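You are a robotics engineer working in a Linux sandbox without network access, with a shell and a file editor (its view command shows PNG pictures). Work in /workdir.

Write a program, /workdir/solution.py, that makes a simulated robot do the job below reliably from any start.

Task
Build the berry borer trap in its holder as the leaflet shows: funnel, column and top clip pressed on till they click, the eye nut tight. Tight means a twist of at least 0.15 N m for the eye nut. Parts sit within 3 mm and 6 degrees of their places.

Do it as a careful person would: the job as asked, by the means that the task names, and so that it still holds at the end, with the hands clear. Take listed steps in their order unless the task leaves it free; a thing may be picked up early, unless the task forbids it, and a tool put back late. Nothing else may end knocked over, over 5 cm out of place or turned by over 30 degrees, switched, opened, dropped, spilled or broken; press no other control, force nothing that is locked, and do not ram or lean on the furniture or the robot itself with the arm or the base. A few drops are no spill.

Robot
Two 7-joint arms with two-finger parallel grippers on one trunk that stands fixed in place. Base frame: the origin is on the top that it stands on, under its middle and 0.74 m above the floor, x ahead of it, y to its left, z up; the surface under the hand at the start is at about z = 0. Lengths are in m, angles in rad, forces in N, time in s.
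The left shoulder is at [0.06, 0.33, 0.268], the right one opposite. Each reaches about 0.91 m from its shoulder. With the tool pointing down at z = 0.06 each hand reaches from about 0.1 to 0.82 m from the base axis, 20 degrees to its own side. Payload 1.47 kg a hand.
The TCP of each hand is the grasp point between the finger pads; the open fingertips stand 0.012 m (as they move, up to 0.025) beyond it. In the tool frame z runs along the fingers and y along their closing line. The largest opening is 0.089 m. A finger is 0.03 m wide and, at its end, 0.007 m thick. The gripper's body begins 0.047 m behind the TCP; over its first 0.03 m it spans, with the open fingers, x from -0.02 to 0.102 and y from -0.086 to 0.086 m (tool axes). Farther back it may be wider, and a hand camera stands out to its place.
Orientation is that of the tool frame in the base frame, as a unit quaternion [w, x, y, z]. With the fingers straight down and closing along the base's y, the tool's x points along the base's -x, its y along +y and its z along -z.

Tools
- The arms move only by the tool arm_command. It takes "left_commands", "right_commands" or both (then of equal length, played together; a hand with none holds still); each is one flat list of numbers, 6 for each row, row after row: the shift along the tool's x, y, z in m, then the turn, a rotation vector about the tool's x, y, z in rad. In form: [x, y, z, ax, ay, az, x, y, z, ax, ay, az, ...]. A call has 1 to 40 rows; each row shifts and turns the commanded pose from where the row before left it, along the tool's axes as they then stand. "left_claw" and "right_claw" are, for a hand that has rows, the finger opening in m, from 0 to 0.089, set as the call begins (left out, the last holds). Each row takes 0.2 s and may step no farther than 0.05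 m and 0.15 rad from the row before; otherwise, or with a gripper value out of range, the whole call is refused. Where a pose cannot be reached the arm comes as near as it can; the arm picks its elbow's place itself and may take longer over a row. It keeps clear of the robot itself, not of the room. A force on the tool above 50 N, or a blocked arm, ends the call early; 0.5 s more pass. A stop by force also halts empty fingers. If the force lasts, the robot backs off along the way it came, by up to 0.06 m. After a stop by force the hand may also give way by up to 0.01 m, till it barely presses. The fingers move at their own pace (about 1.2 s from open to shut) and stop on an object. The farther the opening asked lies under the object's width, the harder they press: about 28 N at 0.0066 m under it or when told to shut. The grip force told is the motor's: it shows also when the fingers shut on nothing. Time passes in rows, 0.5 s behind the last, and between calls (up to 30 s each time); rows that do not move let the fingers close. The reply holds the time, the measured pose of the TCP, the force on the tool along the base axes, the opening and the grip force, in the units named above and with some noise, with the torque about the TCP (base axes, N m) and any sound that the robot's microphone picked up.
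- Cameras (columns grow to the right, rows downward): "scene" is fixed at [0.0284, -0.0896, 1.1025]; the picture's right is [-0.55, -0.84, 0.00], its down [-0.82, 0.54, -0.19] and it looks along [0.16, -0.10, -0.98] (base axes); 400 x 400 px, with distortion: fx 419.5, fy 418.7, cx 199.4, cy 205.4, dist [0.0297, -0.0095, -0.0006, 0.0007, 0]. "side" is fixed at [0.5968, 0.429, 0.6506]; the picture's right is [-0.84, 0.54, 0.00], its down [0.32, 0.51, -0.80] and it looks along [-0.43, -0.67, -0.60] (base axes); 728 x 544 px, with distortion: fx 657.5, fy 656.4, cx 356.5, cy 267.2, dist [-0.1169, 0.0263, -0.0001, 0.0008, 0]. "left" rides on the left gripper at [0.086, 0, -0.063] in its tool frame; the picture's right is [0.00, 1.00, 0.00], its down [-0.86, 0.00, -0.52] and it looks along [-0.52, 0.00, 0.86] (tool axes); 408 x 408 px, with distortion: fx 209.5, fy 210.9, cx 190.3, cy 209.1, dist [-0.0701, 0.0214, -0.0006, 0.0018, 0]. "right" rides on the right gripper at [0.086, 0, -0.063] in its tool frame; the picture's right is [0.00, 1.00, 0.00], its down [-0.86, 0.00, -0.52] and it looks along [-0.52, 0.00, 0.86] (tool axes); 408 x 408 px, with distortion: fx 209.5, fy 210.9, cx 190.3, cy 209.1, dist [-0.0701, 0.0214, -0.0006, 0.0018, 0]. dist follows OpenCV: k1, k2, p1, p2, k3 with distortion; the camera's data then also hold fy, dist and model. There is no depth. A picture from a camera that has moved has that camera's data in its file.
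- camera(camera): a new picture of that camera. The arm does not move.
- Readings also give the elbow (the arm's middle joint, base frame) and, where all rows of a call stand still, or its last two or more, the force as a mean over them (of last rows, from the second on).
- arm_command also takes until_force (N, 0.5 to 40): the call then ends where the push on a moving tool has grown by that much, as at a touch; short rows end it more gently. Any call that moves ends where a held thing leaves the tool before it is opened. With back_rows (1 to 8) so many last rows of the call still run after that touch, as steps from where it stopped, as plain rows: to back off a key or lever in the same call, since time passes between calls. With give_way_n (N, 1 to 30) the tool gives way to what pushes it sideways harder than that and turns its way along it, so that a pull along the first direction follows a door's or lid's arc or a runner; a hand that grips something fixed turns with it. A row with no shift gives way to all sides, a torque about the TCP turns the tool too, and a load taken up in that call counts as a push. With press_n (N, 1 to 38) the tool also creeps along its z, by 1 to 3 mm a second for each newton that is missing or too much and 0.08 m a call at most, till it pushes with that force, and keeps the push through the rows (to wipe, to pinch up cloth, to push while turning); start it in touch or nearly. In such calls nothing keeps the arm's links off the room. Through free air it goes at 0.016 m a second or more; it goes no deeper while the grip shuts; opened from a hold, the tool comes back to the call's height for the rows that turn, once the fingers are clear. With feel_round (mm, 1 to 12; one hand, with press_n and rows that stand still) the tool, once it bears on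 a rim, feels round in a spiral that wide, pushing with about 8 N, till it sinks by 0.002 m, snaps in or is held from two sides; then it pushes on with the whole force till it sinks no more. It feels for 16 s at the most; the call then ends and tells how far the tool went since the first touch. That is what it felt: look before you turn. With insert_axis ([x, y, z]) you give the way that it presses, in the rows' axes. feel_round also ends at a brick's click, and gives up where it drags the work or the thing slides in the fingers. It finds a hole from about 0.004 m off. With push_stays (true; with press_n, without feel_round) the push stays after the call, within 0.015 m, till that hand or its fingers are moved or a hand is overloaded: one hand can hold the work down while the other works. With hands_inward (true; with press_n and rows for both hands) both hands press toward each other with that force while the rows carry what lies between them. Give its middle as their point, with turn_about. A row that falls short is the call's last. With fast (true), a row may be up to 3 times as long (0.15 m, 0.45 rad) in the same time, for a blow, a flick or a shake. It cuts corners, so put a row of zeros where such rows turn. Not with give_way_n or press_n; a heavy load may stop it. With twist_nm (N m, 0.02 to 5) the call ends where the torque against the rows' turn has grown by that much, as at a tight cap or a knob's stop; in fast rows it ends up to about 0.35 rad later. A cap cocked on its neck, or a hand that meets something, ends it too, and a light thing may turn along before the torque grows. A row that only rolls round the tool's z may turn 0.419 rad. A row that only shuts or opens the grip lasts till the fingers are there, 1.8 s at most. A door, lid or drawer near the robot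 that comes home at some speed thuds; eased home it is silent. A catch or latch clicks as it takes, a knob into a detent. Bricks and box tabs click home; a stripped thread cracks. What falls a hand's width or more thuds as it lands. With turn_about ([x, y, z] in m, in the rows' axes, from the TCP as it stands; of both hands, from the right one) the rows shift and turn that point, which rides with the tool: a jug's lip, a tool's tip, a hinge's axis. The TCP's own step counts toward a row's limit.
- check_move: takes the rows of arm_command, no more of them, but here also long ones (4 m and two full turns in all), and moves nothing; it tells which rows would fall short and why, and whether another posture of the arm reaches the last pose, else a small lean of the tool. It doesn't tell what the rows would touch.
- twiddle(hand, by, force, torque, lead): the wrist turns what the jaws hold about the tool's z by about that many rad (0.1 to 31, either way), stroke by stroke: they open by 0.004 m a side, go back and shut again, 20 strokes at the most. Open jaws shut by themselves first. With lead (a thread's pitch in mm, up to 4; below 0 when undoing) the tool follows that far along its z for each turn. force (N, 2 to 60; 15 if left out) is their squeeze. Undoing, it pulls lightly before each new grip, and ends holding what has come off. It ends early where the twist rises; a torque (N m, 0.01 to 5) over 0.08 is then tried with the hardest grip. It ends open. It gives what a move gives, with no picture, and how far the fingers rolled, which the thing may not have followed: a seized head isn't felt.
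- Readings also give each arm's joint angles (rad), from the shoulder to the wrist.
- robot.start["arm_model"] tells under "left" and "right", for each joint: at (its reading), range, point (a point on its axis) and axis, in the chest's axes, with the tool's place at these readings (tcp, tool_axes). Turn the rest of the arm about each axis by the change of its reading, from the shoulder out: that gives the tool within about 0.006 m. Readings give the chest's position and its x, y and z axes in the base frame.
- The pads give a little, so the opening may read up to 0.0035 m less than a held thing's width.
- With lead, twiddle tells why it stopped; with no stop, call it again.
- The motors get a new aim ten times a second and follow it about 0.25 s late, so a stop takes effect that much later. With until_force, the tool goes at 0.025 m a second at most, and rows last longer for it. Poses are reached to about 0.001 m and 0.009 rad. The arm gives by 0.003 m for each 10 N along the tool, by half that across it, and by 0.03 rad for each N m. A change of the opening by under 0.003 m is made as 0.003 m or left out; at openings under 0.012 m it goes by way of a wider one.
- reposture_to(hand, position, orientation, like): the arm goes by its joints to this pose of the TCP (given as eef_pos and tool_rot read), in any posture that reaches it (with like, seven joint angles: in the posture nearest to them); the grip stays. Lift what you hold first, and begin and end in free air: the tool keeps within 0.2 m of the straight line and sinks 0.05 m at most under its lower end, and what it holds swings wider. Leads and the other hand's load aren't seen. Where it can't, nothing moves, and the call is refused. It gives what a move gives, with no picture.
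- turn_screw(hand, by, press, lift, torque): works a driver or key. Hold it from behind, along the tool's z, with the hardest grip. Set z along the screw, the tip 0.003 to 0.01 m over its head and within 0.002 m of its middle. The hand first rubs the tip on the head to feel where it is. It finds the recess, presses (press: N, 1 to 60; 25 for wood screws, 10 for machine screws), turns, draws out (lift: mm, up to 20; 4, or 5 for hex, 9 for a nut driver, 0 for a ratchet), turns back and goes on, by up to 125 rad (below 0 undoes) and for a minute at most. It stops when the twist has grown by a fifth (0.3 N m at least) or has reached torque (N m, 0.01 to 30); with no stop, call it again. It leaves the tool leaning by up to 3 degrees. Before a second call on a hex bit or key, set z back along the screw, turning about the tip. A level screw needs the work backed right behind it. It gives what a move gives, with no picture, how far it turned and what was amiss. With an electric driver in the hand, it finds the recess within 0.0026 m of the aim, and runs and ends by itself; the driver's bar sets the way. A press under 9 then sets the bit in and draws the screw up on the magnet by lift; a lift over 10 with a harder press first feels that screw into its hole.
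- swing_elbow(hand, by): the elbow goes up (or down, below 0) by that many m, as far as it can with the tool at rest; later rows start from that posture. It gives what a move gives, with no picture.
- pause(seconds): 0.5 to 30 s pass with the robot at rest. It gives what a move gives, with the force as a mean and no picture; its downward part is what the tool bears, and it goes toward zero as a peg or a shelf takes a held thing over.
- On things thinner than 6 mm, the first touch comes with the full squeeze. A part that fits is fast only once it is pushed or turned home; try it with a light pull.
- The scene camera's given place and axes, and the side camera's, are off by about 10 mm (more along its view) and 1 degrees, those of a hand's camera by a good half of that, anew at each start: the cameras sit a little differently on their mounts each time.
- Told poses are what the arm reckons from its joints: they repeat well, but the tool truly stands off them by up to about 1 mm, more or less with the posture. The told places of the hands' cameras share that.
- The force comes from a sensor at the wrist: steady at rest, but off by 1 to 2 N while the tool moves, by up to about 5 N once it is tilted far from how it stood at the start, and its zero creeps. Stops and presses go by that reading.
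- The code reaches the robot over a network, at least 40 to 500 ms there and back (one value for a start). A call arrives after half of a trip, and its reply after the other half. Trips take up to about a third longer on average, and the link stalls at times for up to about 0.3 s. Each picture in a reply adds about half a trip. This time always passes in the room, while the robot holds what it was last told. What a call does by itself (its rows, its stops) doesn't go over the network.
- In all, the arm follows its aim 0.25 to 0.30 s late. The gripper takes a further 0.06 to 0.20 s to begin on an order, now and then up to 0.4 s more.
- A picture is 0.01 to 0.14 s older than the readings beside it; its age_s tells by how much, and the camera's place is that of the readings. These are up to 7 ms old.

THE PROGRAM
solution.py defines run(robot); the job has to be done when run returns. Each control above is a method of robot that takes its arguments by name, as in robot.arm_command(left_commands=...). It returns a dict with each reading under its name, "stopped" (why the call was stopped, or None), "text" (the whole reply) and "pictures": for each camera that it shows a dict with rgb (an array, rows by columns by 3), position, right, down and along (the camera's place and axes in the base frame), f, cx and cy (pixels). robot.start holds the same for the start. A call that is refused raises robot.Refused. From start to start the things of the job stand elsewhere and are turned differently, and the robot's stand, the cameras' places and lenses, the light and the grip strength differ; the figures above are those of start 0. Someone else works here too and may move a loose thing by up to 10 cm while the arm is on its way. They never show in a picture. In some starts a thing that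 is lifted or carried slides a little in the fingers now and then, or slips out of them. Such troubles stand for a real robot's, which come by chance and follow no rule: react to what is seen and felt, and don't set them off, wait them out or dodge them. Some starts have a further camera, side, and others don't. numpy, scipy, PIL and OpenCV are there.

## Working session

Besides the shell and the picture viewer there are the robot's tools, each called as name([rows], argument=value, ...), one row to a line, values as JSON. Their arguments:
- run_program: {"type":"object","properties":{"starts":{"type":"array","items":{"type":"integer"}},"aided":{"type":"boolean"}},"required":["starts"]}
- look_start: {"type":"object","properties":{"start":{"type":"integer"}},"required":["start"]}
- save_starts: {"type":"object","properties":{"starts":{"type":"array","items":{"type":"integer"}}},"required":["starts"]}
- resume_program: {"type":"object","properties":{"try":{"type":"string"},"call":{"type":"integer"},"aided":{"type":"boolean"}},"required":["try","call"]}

Start 0 reads:
clock: 0.0
left_eef_pos: [0.3901, -0.0434, 0.3379]
left_tool_rot: [-0.001, -0.002, 1.0, -0.001]
left_force: [0.0, 0.0, 0.0]
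left_wrist_torque: [0.0, 0.0, 0.0]
left_width: 0.0888
left_finger_force: 0.0
left_joint angles: [0.78, 0.068, 0.07, 1.646, -0.003, 1.428, -2.288]
left_elbow: [0.1089, 0.277, 0.557]
right_eef_pos: [0.1861, -0.7103, 0.3138]
right_tool_rot: [0.0, 0.0, 1.0, 0.0]
right_force: [0.0, 0.0, 0.0]
right_wrist_torque: [0.0, 0.0, 0.0]
right_width: 0.0888
right_finger_force: 0.0
right_joint angles: [-1.628, -0.284, 0.328, 2.07, 0.093, 1.342, 1.808]
right_elbow: [0.079, -0.2968, 0.563]
chest position: [0.0001, -0.0001, 0.2681]
chest axes: [[1.0, -0.0004, 0.0], [0.0004, 1.0, 0.0], [0.0, 0.0, 1.0]]
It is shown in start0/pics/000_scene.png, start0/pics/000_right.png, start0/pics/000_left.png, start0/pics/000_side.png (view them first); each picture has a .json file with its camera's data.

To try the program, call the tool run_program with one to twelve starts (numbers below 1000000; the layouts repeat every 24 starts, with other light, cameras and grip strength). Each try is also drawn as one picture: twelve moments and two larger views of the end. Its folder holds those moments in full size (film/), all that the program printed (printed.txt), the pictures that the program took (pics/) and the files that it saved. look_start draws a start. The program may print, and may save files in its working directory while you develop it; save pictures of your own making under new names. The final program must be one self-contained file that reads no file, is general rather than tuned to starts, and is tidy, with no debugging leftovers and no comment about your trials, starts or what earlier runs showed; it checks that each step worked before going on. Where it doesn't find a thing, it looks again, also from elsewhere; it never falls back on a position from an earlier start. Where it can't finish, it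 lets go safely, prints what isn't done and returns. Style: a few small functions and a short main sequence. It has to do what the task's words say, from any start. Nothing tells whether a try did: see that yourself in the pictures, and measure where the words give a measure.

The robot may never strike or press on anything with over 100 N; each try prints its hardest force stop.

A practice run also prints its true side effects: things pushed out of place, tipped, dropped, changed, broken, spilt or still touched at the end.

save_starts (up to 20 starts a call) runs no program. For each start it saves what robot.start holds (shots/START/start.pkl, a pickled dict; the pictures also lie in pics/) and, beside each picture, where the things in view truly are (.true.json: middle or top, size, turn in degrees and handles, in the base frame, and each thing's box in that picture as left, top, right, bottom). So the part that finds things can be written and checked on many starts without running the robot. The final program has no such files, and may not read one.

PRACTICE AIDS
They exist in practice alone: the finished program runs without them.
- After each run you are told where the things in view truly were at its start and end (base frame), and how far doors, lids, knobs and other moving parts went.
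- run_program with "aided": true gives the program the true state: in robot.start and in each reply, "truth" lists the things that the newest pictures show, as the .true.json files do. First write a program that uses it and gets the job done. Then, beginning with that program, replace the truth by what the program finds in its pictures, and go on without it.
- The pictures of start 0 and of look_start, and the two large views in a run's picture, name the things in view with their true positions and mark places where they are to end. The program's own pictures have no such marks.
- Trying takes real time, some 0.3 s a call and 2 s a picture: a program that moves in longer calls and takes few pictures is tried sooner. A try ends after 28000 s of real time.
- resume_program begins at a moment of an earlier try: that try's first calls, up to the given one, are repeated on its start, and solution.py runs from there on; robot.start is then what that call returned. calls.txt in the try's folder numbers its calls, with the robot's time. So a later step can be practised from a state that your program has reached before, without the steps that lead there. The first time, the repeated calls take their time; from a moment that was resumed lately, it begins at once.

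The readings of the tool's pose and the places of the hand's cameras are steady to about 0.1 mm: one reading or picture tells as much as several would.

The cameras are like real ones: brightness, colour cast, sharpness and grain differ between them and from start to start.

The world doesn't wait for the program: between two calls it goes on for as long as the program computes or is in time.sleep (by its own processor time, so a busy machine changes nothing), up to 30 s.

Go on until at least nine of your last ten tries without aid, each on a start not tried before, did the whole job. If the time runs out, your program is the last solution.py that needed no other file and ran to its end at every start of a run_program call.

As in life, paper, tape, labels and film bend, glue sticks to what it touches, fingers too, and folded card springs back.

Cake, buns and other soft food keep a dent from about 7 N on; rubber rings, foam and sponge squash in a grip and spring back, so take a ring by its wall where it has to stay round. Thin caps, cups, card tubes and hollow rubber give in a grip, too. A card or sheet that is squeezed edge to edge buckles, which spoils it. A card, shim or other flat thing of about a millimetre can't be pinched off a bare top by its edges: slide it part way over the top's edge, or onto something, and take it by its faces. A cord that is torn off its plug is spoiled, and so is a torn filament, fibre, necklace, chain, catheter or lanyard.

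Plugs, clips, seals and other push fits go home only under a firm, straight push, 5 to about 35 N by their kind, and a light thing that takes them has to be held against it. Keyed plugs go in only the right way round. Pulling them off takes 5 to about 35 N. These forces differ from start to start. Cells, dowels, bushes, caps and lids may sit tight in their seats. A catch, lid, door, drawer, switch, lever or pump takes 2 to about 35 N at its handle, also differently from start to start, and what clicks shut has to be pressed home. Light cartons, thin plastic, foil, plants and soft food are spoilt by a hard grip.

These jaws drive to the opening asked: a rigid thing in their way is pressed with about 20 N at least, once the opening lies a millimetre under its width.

```bash
cd /workdir; ls -laR . | head -50; cat start0/pics/*.json; nproc; python3 -V; pip list 2>/dev/null | head -50
```

```text
.:
total 16
drwxr-xr-x  4 agent agent 4096 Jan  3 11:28 .
drwxr-xr-x 22 root  root  4096 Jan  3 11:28 ..
drwxr-xr-x  2 agent agent 4096 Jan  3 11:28 pics
drwxr-xr-x  3 agent agent 4096 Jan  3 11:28 start0

./pics:
total 8
drwxr-xr-x 2 agent agent 4096 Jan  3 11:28 .
drwxr-xr-x 4 agent agent 4096 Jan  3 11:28 ..

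./start0:
total 12
drwxr-xr-x 3 agent agent 4096 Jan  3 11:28 .
drwxr-xr-x 4 agent agent 4096 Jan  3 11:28 ..
drwxr-xr-x 2 agent agent 4096 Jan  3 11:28 pics

./start0/pics:
total 1380
drwxr-xr-x 2 agent agent   4096 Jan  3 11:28 .
drwxr-xr-x 3 agent agent   4096 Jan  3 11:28 ..
-rw-r--r-- 1 agent agent    276 Jan  1  1970 000_left.json
-rw-r--r-- 1 agent agent 248077 Jan  1  1970 000_left.png
-rw-r--r-- 1 agent agent    272 Jan  1  1970 000_right.json
-rw-r--r-- 1 agent agent 240025 Jan  1  1970 000_right.png
-rw-r--r-- 1 agent agent    277 Jan  1  1970 000_scene.json
-rw-r--r-- 1 agent agent 247117 Jan  1  1970 000_scene.png
-rw-r--r-- 1 agent agent    276 Jan  1  1970 000_side.json
-rw-r--r-- 1 agent agent 645271 Jan  1  1970 000_side.png
{"position": [0.3047, -0.0437, 0.4015], "right": [-0.0039, 1.0, -0.0021], "down": [0.8565, 0.0043, 0.5161], "along": [0.5161, 0.0002, -0.8565], "f": 209.5, "cx": 190.3, "cy": 209.1, "fy": 210.9, "dist": [-0.0701, 0.0214, -0.0006, 0.0018, 0], "model": "radial", "age_s": 0.024}{"position": [0.0989, -0.7105, 0.3763], "right": [0.0006, 1.0, -0.0017], "down": [0.856, 0.0004, 0.517], "along": [0.517, -0.0018, -0.856], "f": 209.5, "cx": 190.3, "cy": 209.1, "fy": 210.9, "dist": [-0.0701, 0.0214, -0.0006, 0.0018, 0], "model": "radial", "age_s": 0.033}{"position": [0.0284, -0.0896, 1.1025], "right": [-0.5457, -0.838, 0.0], "down": [-0.823, 0.5359, -0.1884], "along": [0.1578, -0.1028, -0.9821], "f": 419.5, "cx": 199.4, "cy": 205.4, "fy": 418.7, "dist": [0.0297, -0.0095, -0.0006, 0.0007, 0], "model": "radial", "age_s": 0.026}{"position": [0.5968, 0.429, 0.6506], "right": [-0.8439, 0.5366, 0.0], "down": [0.3224, 0.5071, -0.7993], "along": [-0.4289, -0.6745, -0.6009], "f": 657.5, "cx": 356.5, "cy": 267.2, "fy": 656.4, "dist": [-0.1169, 0.0263, -0.0001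, 0.0008, 0], "model": "radial", "age_s": 0.023}2
Python 3.13.15
```

View /workdir/start0/pics/000_scene.png

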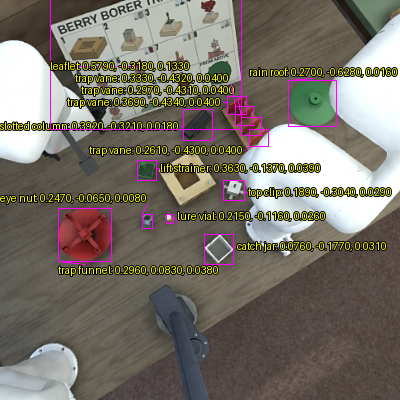

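View /workdir/start0/pics/000_side.png

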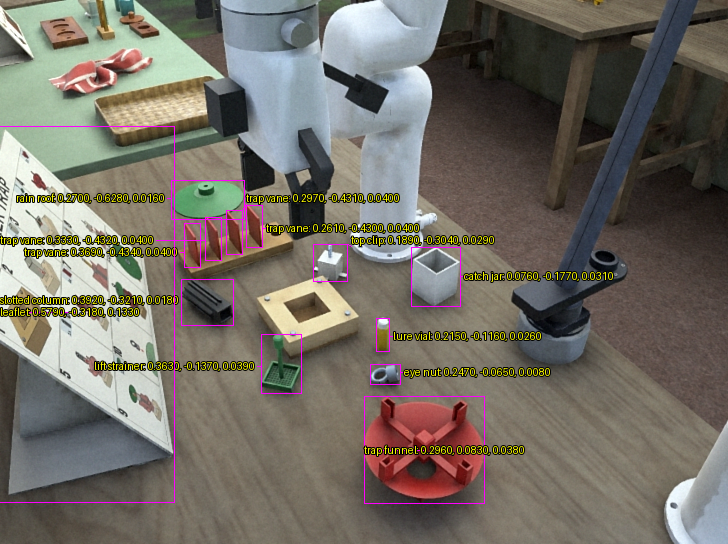

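View /workdir/start0/pics/000_left.png

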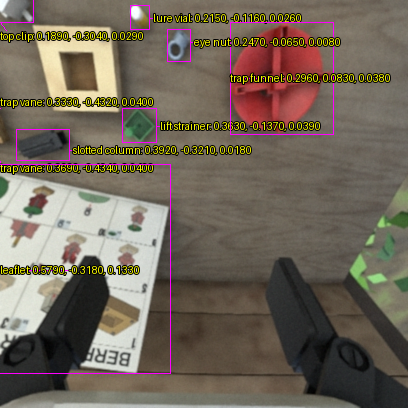

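View /workdir/start0/pics/000_right.png

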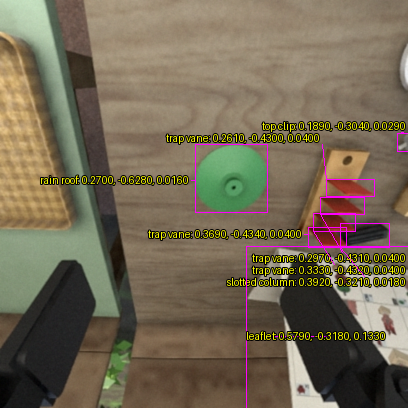

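save_starts(starts=[0,1,2,3,4,5,6,7,8,9,10,11,12,13,14,15,16,17,18,19])

```text
shots/0: start.pkl, pics/000_scene.true.json, pics/000_right.true.json, pics/000_left.true.json, pics/000_side.true.json
shots/1: start.pkl, pics/000_scene.true.json, pics/000_right.true.json, pics/000_left.true.json, pics/000_side.true.json
shots/2: start.pkl, pics/000_scene.true.json, pics/000_right.true.json, pics/000_left.true.json, pics/000_side.true.json
shots/3: start.pkl, pics/000_scene.true.json, pics/000_right.true.json, pics/000_left.true.json, pics/000_side.true.json
start 4: the simulator could not run this start; take another
shots/5: start.pkl, pics/000_scene.true.json, pics/000_right.true.json, pics/000_left.true.json, pics/000_side.true.json
shots/6: start.pkl, pics/000_scene.true.json, pics/000_right.true.json, pics/000_left.true.json, pics/000_side.true.json
shots/7: start.pkl, pics/000_scene.true.json, pics/000_right.true.json, pics/000_left.true.json, pics/000_side.true.json
shots/8: start.pkl, pics/000_scene.true.json, pics/000_right.true.json, pics/000_left.true.json, pics/000_side.true.json
shots/9: start.pkl, pics/000_scene.true.json, pics/000_right.true.json, pics/000_left.true.json, pics/000_side.true.json
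shots/10: start.pkl, pics/000_scene.true.json, pics/000_right.true.json, pics/000_left.true.json, pics/000_side.true.json
shots/11: start.pkl, pics/000_scene.true.json, pics/000_right.true.json, pics/000_left.true.json, pics/000_side.true.json
shots/12: start.pkl, pics/000_scene.true.json, pics/000_right.true.json, pics/000_left.true.json, pics/000_side.true.json
shots/13: start.pkl, pics/000_scene.true.json, pics/000_right.true.json, pics/000_left.true.json, pics/000_side.true.json
shots/14: start.pkl, pics/000_scene.true.json, pics/000_right.true.json, pics/000_left.true.json, pics/000_side.true.json
shots/15: start.pkl, pics/000_scene.true.json, pics/000_right.true.json, pics/000_left.true.json, pics/000_side.true.json
shots/16: start.pkl, pics/000_scene.true.json, pics/000_right.true.json, pics/000_left.true.json, pics/000_side.true.json
shots/17: start.pkl, pics/000_scene.true.json, pics/000_right.true.json, pics/000_left.true.json, pics/000_side.true.json
shots/18: start.pkl, pics/000_scene.true.json, pics/000_right.true.json, pics/000_left.true.json, pics/000_side.true.json
shots/19: start.pkl, pics/000_scene.true.json, pics/000_right.true.json, pics/000_left.true.json, pics/000_side.true.json
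```

look_start(start=1)

```text
clock: 0.0
left_eef_pos: [0.4624, 0.0235, 0.3454]
left_tool_rot: [0.0, 0.0, 1.0, 0.001]
left_force: [0.0, 0.0, 0.0]
left_wrist_torque: [0.0, 0.0, 0.0]
left_width: 0.0888
left_finger_force: 0.1
left_joint angles: [0.473, 0.099, 0.192, 1.588, -0.019, 1.457, -2.475]
left_elbow: [0.1269, 0.285, 0.5541]
right_eef_pos: [0.4389, -0.4208, 0.2666]
right_tool_rot: [0.0, 0.0, 1.0, 0.0]
right_force: [0.0, 0.0, 0.0]
right_wrist_torque: [0.0, 0.0, 0.0]
right_width: 0.0888
right_finger_force: 0.0
right_joint angles: [-1.103, -0.415, 0.75, 2.218, 0.295, 1.248, 2.649]
right_elbow: [0.0551, -0.24, 0.5522]
chest position: [0.0, 0.0, 0.268]
chest axes: [[1.0, -0.0003, 0.0], [0.0003, 1.0, 0.0], [0.0, 0.0, 1.0]]
pictures: runs/002_start1/pics/000_scene.png, runs/002_start1/pics/000_right.png, runs/002_start1/pics/000_left.png, runs/002_start1/pics/000_side.png
```

```bash
cd /workdir; ls shots/0 shots/0/pics; cat shots/0/pics/000_scene.true.json; echo; python3 -c "
import pickle
d=pickle.load(open('shots/0/start.pkl','rb'))
for k,v in d.items():
    if k!='pictures': print(k,v)
for k,v in d['pictures'].items():
    print(k,{a:(b if a!='rgb' else b.shape) for a,b in v.items()})
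"; python3 -c "import numpy,scipy,cv2,PIL;print(numpy.__version__,scipy.__version__,cv2.__version__,PIL.__version__)"; python3 -c "import matplotlib" ; python3 -c "import torch"; python3 -c "import sklearn"; python3 -c "import numba"; which gcc g++ cc; free -g
```

```text
shots/0:
pics
start.pkl

shots/0/pics:
000_left.json
000_left.png
000_left.true.json
000_right.json
000_right.png
000_right.true.json
000_scene.json
000_scene.png
000_scene.true.json
000_side.json
000_side.png
000_side.true.json
{"time_s": 0.0, "things": [{"name": "catch jar", "centre": [0.076, -0.177, 0.031], "size": [0.05, 0.05, 0.062], "yaw": -82.0, "tilt": 0, "foot_top_z": [0.0, 0.062], "box": [204, 234, 233, 264]}, {"name": "lift strainer", "centre": [0.363, -0.137, 0.039], "size": [0.042, 0.042, 0.078], "yaw": -136.0, "tilt": 0, "foot_top_z": [0.0, 0.078], "box": [137, 160, 156, 180]}, {"name": "trap vane", "centre": [0.261, -0.43, 0.04], "size": [0.049, 0.003, 0.072], "yaw": -92.0, "tilt": 0, "foot_top_z": [0.004, 0.076], "box": [249, 129, 268, 146]}, {"name": "trap vane", "centre": [0.297, -0.431, 0.04], "size": [0.049, 0.003, 0.072], "yaw": -92.0, "tilt": 0, "foot_top_z": [0.004, 0.076], "box": [241, 117, 261, 135]}, {"name": "trap vane", "centre": [0.333, -0.432, 0.04], "size": [0.049, 0.003, 0.072], "yaw": -92.0, "tilt": 0, "foot_top_z": [0.004, 0.076], "box": [235, 106, 253, 125]}, {"name": "trap vane", "centre": [0.369, -0.434, 0.04], "size": [0.049, 0.003, 0.072], "yaw": -92.0, "tilt": 0, "foot_top_z": [0.004, 0.076], "box": [227, 96, 246, 114]}, {"name": "lure vial", "centre": [0.215, -0.116, 0.026], "size": [0.016, 0.016, 0.052], "yaw": -127.0, "tilt": 0, "foot_top_z": [0.0, 0.052], "box": [166, 214, 173, 223]}, {"name": "rain roof", "centre": [0.27, -0.628, 0.016], "size": [0.136, 0.136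, 0.031], "yaw": 155.0, "tilt": 0, "foot_top_z": [0.0, 0.031], "box": [288, 80, 336, 126]}, {"name": "trap funnel", "centre": [0.296, 0.083, 0.038], "size": [0.134, 0.134, 0.076], "yaw": 99.0, "tilt": 0, "foot_top_z": [0.0, 0.076], "box": [58, 208, 111, 261]}, {"name": "slotted column", "centre": [0.392, -0.321, 0.018], "size": [0.036, 0.036, 0.085], "yaw": 104.0, "tilt": 90, "foot_top_z": [0.0, 0.036], "box": [183, 109, 212, 140]}, {"name": "top clip", "centre": [0.189, -0.304, 0.029], "size": [0.056, 0.056, 0.057], "yaw": -143.0, "tilt": 0, "foot_top_z": [0.0, 0.057], "box": [223, 180, 244, 200]}, {"name": "eye nut", "centre": [0.247, -0.065, 0.008], "size": [0.03, 0.022, 0.038], "yaw": 54.0, "tilt": 110, "foot_top_z": [-0.009, 0.025], "box": [142, 214, 152, 228]}, {"name": "leaflet", "centre": [0.579, -0.318, 0.133], "size": [0.42, 0.193, 0.265], "yaw": -103.0, "tilt": 0, "foot_top_z": [0.0, 0.265], "box": [50, -1, 241, 129]}]}
stopped None
text clock: 0.0
left_eef_pos: [0.3901, -0.0434, 0.3379]
left_tool_rot: [-0.001, -0.002, 1.0, -0.001]
left_force: [0.0, 0.0, 0.0]
left_wrist_torque: [0.0, 0.0, 0.0]
left_width: 0.0888
left_finger_force: 0.0
left_joint angles: [0.78, 0.068, 0.07, 1.646, -0.003, 1.428, -2.288]
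left_elbow: [0.1089, 0.277, 0.557]
right_eef_pos: [0.1861, -0.7103, 0.3138]
right_tool_rot: [0.0, 0.0, 1.0, 0.0]
right_force: [0.0, 0.0, 0.0]
right_wrist_torque: [0.0, 0.0, 0.0]
right_width: 0.0888
right_finger_force: 0.0
right_joint angles: [-1.628, -0.284, 0.328, 2.07, 0.093, 1.342, 1.808]
right_elbow: [0.079, -0.2968, 0.563]
chest position: [0.0001, -0.0001, 0.2681]
chest axes: [[1.0, -0.0004, 0.0], [0.0004, 1.0, 0.0], [0.0, 0.0, 1.0]]
clock 0.0
left_eef_pos [0.3901, -0.0434, 0.3379]
left_tool_rot [-0.001, -0.002, 1.0, -0.001]
left_force [0.0, 0.0, 0.0]
left_wrist_torque [0.0, 0.0, 0.0]
left_width 0.0888
left_finger_force 0.0
left_joint angles [0.78, 0.068, 0.07, 1.646, -0.003, 1.428, -2.288]
left_elbow [0.1089, 0.277, 0.557]
right_eef_pos [0.1861, -0.7103, 0.3138]
right_tool_rot [0.0, 0.0, 1.0, 0.0]
right_force [0.0, 0.0, 0.0]
right_wrist_torque [0.0, 0.0, 0.0]
right_width 0.0888
right_finger_force 0.0
right_joint angles [-1.628, -0.284, 0.328, 2.07, 0.093, 1.342, 1.808]
right_elbow [0.079, -0.2968, 0.563]
chest position [0.0001, -0.0001, 0.2681]
chest axes [[1.0, -0.0004, 0.0], [0.0004, 1.0, 0.0], [0.0, 0.0, 1.0]]
arm_model {'left': {'at': [0.77929, 0.06737, 0.06946, 1.64637, -0.00314, 1.4275, -2.28813], 'range': [[-3.05433, 3.05433], [-2.02458, 2.05949], [-3.05433, 3.05433], [-0.05236, 3.15905], [-3.05433, 3.05433], [-1.65806, 3.10669], [-3.05433, 3.05433]], 'point': [[0.06, 0.33, 0.0], [0.06, 0.33, 0.0], [0.074, 0.3161, 0.2924], [0.1086, 0.2768, 0.2888], [0.3401, 0.0142, 0.3168], [0.3401, 0.0142, 0.3168], [0.3902, -0.043, 0.2198]], 'axis': [[0.0, 0.0, -1.0], [0.7028, 0.7114, 0.0], [-0.0479, 0.0473, -0.9977], [0.7504, 0.661, -0.0047], [-0.6537, 0.7432, 0.1423], [0.7507, 0.6606, -0.0016], [0.0009, 0.0014, 1.0]], 'slides': [False, False, False, False, False, False, False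], 'tcp': [0.3901, -0.0432, 0.07], 'tool_axes': [[-1.0, -0.0043, 0.0009], [-0.0043, 1.0, -0.0014], [-0.0009, -0.0014, -1.0]]}, 'right': {'at': [-1.62839, -0.28397, 0.3283, 2.07014, 0.09268, 1.34129, 1.80834], 'range': [[-3.05433, 3.05433], [-2.02458, 2.05949], [-3.05433, 3.05433], [-0.05236, 3.15905], [-3.05433, 3.05433], [-1.65806, 3.10669], [-3.05433, 3.05433]], 'point': [[0.06, -0.33, 0.0], [0.06, -0.33, 0.0], [0.0647, -0.2481, 0.2813], [0.0789, -0.2967, 0.2952], [0.1684, -0.6362, 0.2927], [0.1684, -0.6362, 0.2927], [0.1863, -0.7101, 0.1958]], 'axis': [[0.0, 0.0, 1.0], [0.9983, -0.0575, 0.0], [0.0161, 0.2797, 0.96], [0.9628, 0.2545, -0.0903], [0.2289, -0.9467, -0.2268], [0.972, 0.2351, -0.0002], [0.0, -0.0008, -1.0]], 'slides': [False, False, False, False, False, False, False], 'tcp': [0.1863, -0.7103, 0.046], 'tool_axes': [[-1.0, 0.0003, 0.0], [0.0003, 1.0, -0.0008], [0.0, -0.0008, -1.0]]}}
scene {'position': array([ 0.0284, -0.0896,  1.1025]), 'right': array([-0.5457, -0.838 ,  0.    ]), 'down': array([-0.823 ,  0.5359, -0.1884]), 'along': array([ 0.1578, -0.1028, -0.9821]), 'f': 419.5, 'cx': 199.4, 'cy': 205.4, 'fy': 418.7, 'dist': array([ 0.0297, -0.0095, -0.0006,  0.0007,  0.    ]), 'model': 'radial', 'age_s': 0.026, 'rgb': (400, 400, 3)}
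right {'position': array([ 0.0989, -0.7105,  0.3763]), 'right': array([ 6.0e-04,  1.0e+00, -1.7e-03]), 'down': array([8.56e-01, 4.00e-04, 5.17e-01]), 'along': array([ 0.517 , -0.0018, -0.856 ]), 'f': 209.5, 'cx': 190.3, 'cy': 209.1, 'fy': 210.9, 'dist': array([-0.0701,  0.0214, -0.0006,  0.0018,  0.    ]), 'model': 'radial', 'age_s': 0.033, 'rgb': (408, 408, 3)}
left {'position': array([ 0.3047, -0.0437,  0.4015]), 'right': array([-0.0039,  1.    , -0.0021]), 'down': array([0.8565, 0.0043, 0.5161]), 'along': array([ 5.161e-01,  2.000e-04, -8.565e-01]), 'f': 209.5, 'cx': 190.3, 'cy': 209.1, 'fy': 210.9, 'dist': array([-0.0701,  0.0214, -0.0006,  0.0018,  0.    ]), 'model': 'radial', 'age_s': 0.024, 'rgb': (408, 408, 3)}
side {'position': array([0.5968, 0.429 , 0.6506]), 'right': array([-0.8439,  0.5366,  0.    ]), 'down': array([ 0.3224,  0.5071, -0.7993]), 'along': array([-0.4289, -0.6745, -0.6009]), 'f': 657.5, 'cx': 356.5, 'cy': 267.2, 'fy': 656.4, 'dist': array([-1.169e-01,  2.630e-02, -1.000e-04,  8.000e-04,  0.000e+00]), 'model': 'radial', 'age_s': 0.023, 'rgb': (544, 728, 3)}
2.3.5 1.16.1 4.12.0 12.3.0
               total        used        free      shared  buff/cache   available
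Mem:               3           0           3           0           0           3
Swap:              0           0           0Traceback (most recent call last):
  File "<string>", line 1, in <module>
    import matplotlib
ModuleNotFoundError: No module named 'matplotlib'
Traceback (most recent call last):
  File "<string>", line 1, in <module>
    import torch
ModuleNotFoundError: No module named 'torch'
Traceback (most recent call last):
  File "<string>", line 1, in <module>
    import sklearn
ModuleNotFoundError: No module named 'sklearn'
Traceback (most recent call last):
  File "<string>", line 1, in <module>
    import numba
ModuleNotFoundError: No module named 'numba'
which: no gcc in (/usr/local/sbin:/usr/local/bin:/usr/sbin:/usr/bin:/sbin:/bin)
which: no g++ in (/usr/local/sbin:/usr/local/bin:/usr/sbin:/usr/bin:/sbin:/bin)
which: no cc in (/usr/local/sbin:/usr/local/bin:/usr/sbin:/usr/bin:/sbin:/bin)
```

save_starts(starts=[20,21,22,23,24,25,26,27,28,29,30,31,32,33,34,35,36,37,38,39])

```text
shots/20: start.pkl, pics/000_scene.true.json, pics/000_right.true.json, pics/000_left.true.json, pics/000_side.true.json
shots/21: start.pkl, pics/000_scene.true.json, pics/000_right.true.json, pics/000_left.true.json, pics/000_side.true.json
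shots/22: start.pkl, pics/000_scene.true.json, pics/000_right.true.json, pics/000_left.true.json, pics/000_side.true.json
shots/23: start.pkl, pics/000_scene.true.json, pics/000_right.true.json, pics/000_left.true.json, pics/000_side.true.json
shots/24: start.pkl, pics/000_scene.true.json, pics/000_right.true.json, pics/000_left.true.json, pics/000_side.true.json
shots/25: start.pkl, pics/000_scene.true.json, pics/000_right.true.json, pics/000_left.true.json, pics/000_side.true.json
shots/26: start.pkl, pics/000_scene.true.json, pics/000_right.true.json, pics/000_left.true.json, pics/000_side.true.json
shots/27: start.pkl, pics/000_scene.true.json, pics/000_right.true.json, pics/000_left.true.json, pics/000_side.true.json
shots/28: start.pkl, pics/000_scene.true.json, pics/000_right.true.json, pics/000_left.true.json, pics/000_side.true.json
shots/29: start.pkl, pics/000_scene.true.json, pics/000_right.true.json, pics/000_left.true.json, pics/000_side.true.json
shots/30: start.pkl, pics/000_scene.true.json, pics/000_right.true.json, pics/000_left.true.json, pics/000_side.true.json
shots/31: start.pkl, pics/000_scene.true.json, pics/000_right.true.json, pics/000_left.true.json, pics/000_side.true.json
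shots/32: start.pkl, pics/000_scene.true.json, pics/000_right.true.json, pics/000_left.true.json, pics/000_side.true.json
shots/33: start.pkl, pics/000_scene.true.json, pics/000_right.true.json, pics/000_left.true.json, pics/000_side.true.json
shots/34: start.pkl, pics/000_scene.true.json, pics/000_right.true.json, pics/000_left.true.json, pics/000_side.true.json
shots/35: start.pkl, pics/000_scene.true.json, pics/000_right.true.json, pics/000_left.true.json, pics/000_side.true.json
start 36: the simulator could not run this start; take another
shots/37: start.pkl, pics/000_scene.true.json, pics/000_right.true.json, pics/000_left.true.json, pics/000_side.true.json
shots/38: start.pkl, pics/000_scene.true.json, pics/000_right.true.json, pics/000_left.true.json, pics/000_side.true.json
shots/39: start.pkl, pics/000_scene.true.json, pics/000_right.true.json, pics/000_left.true.json, pics/000_side.true.json
```

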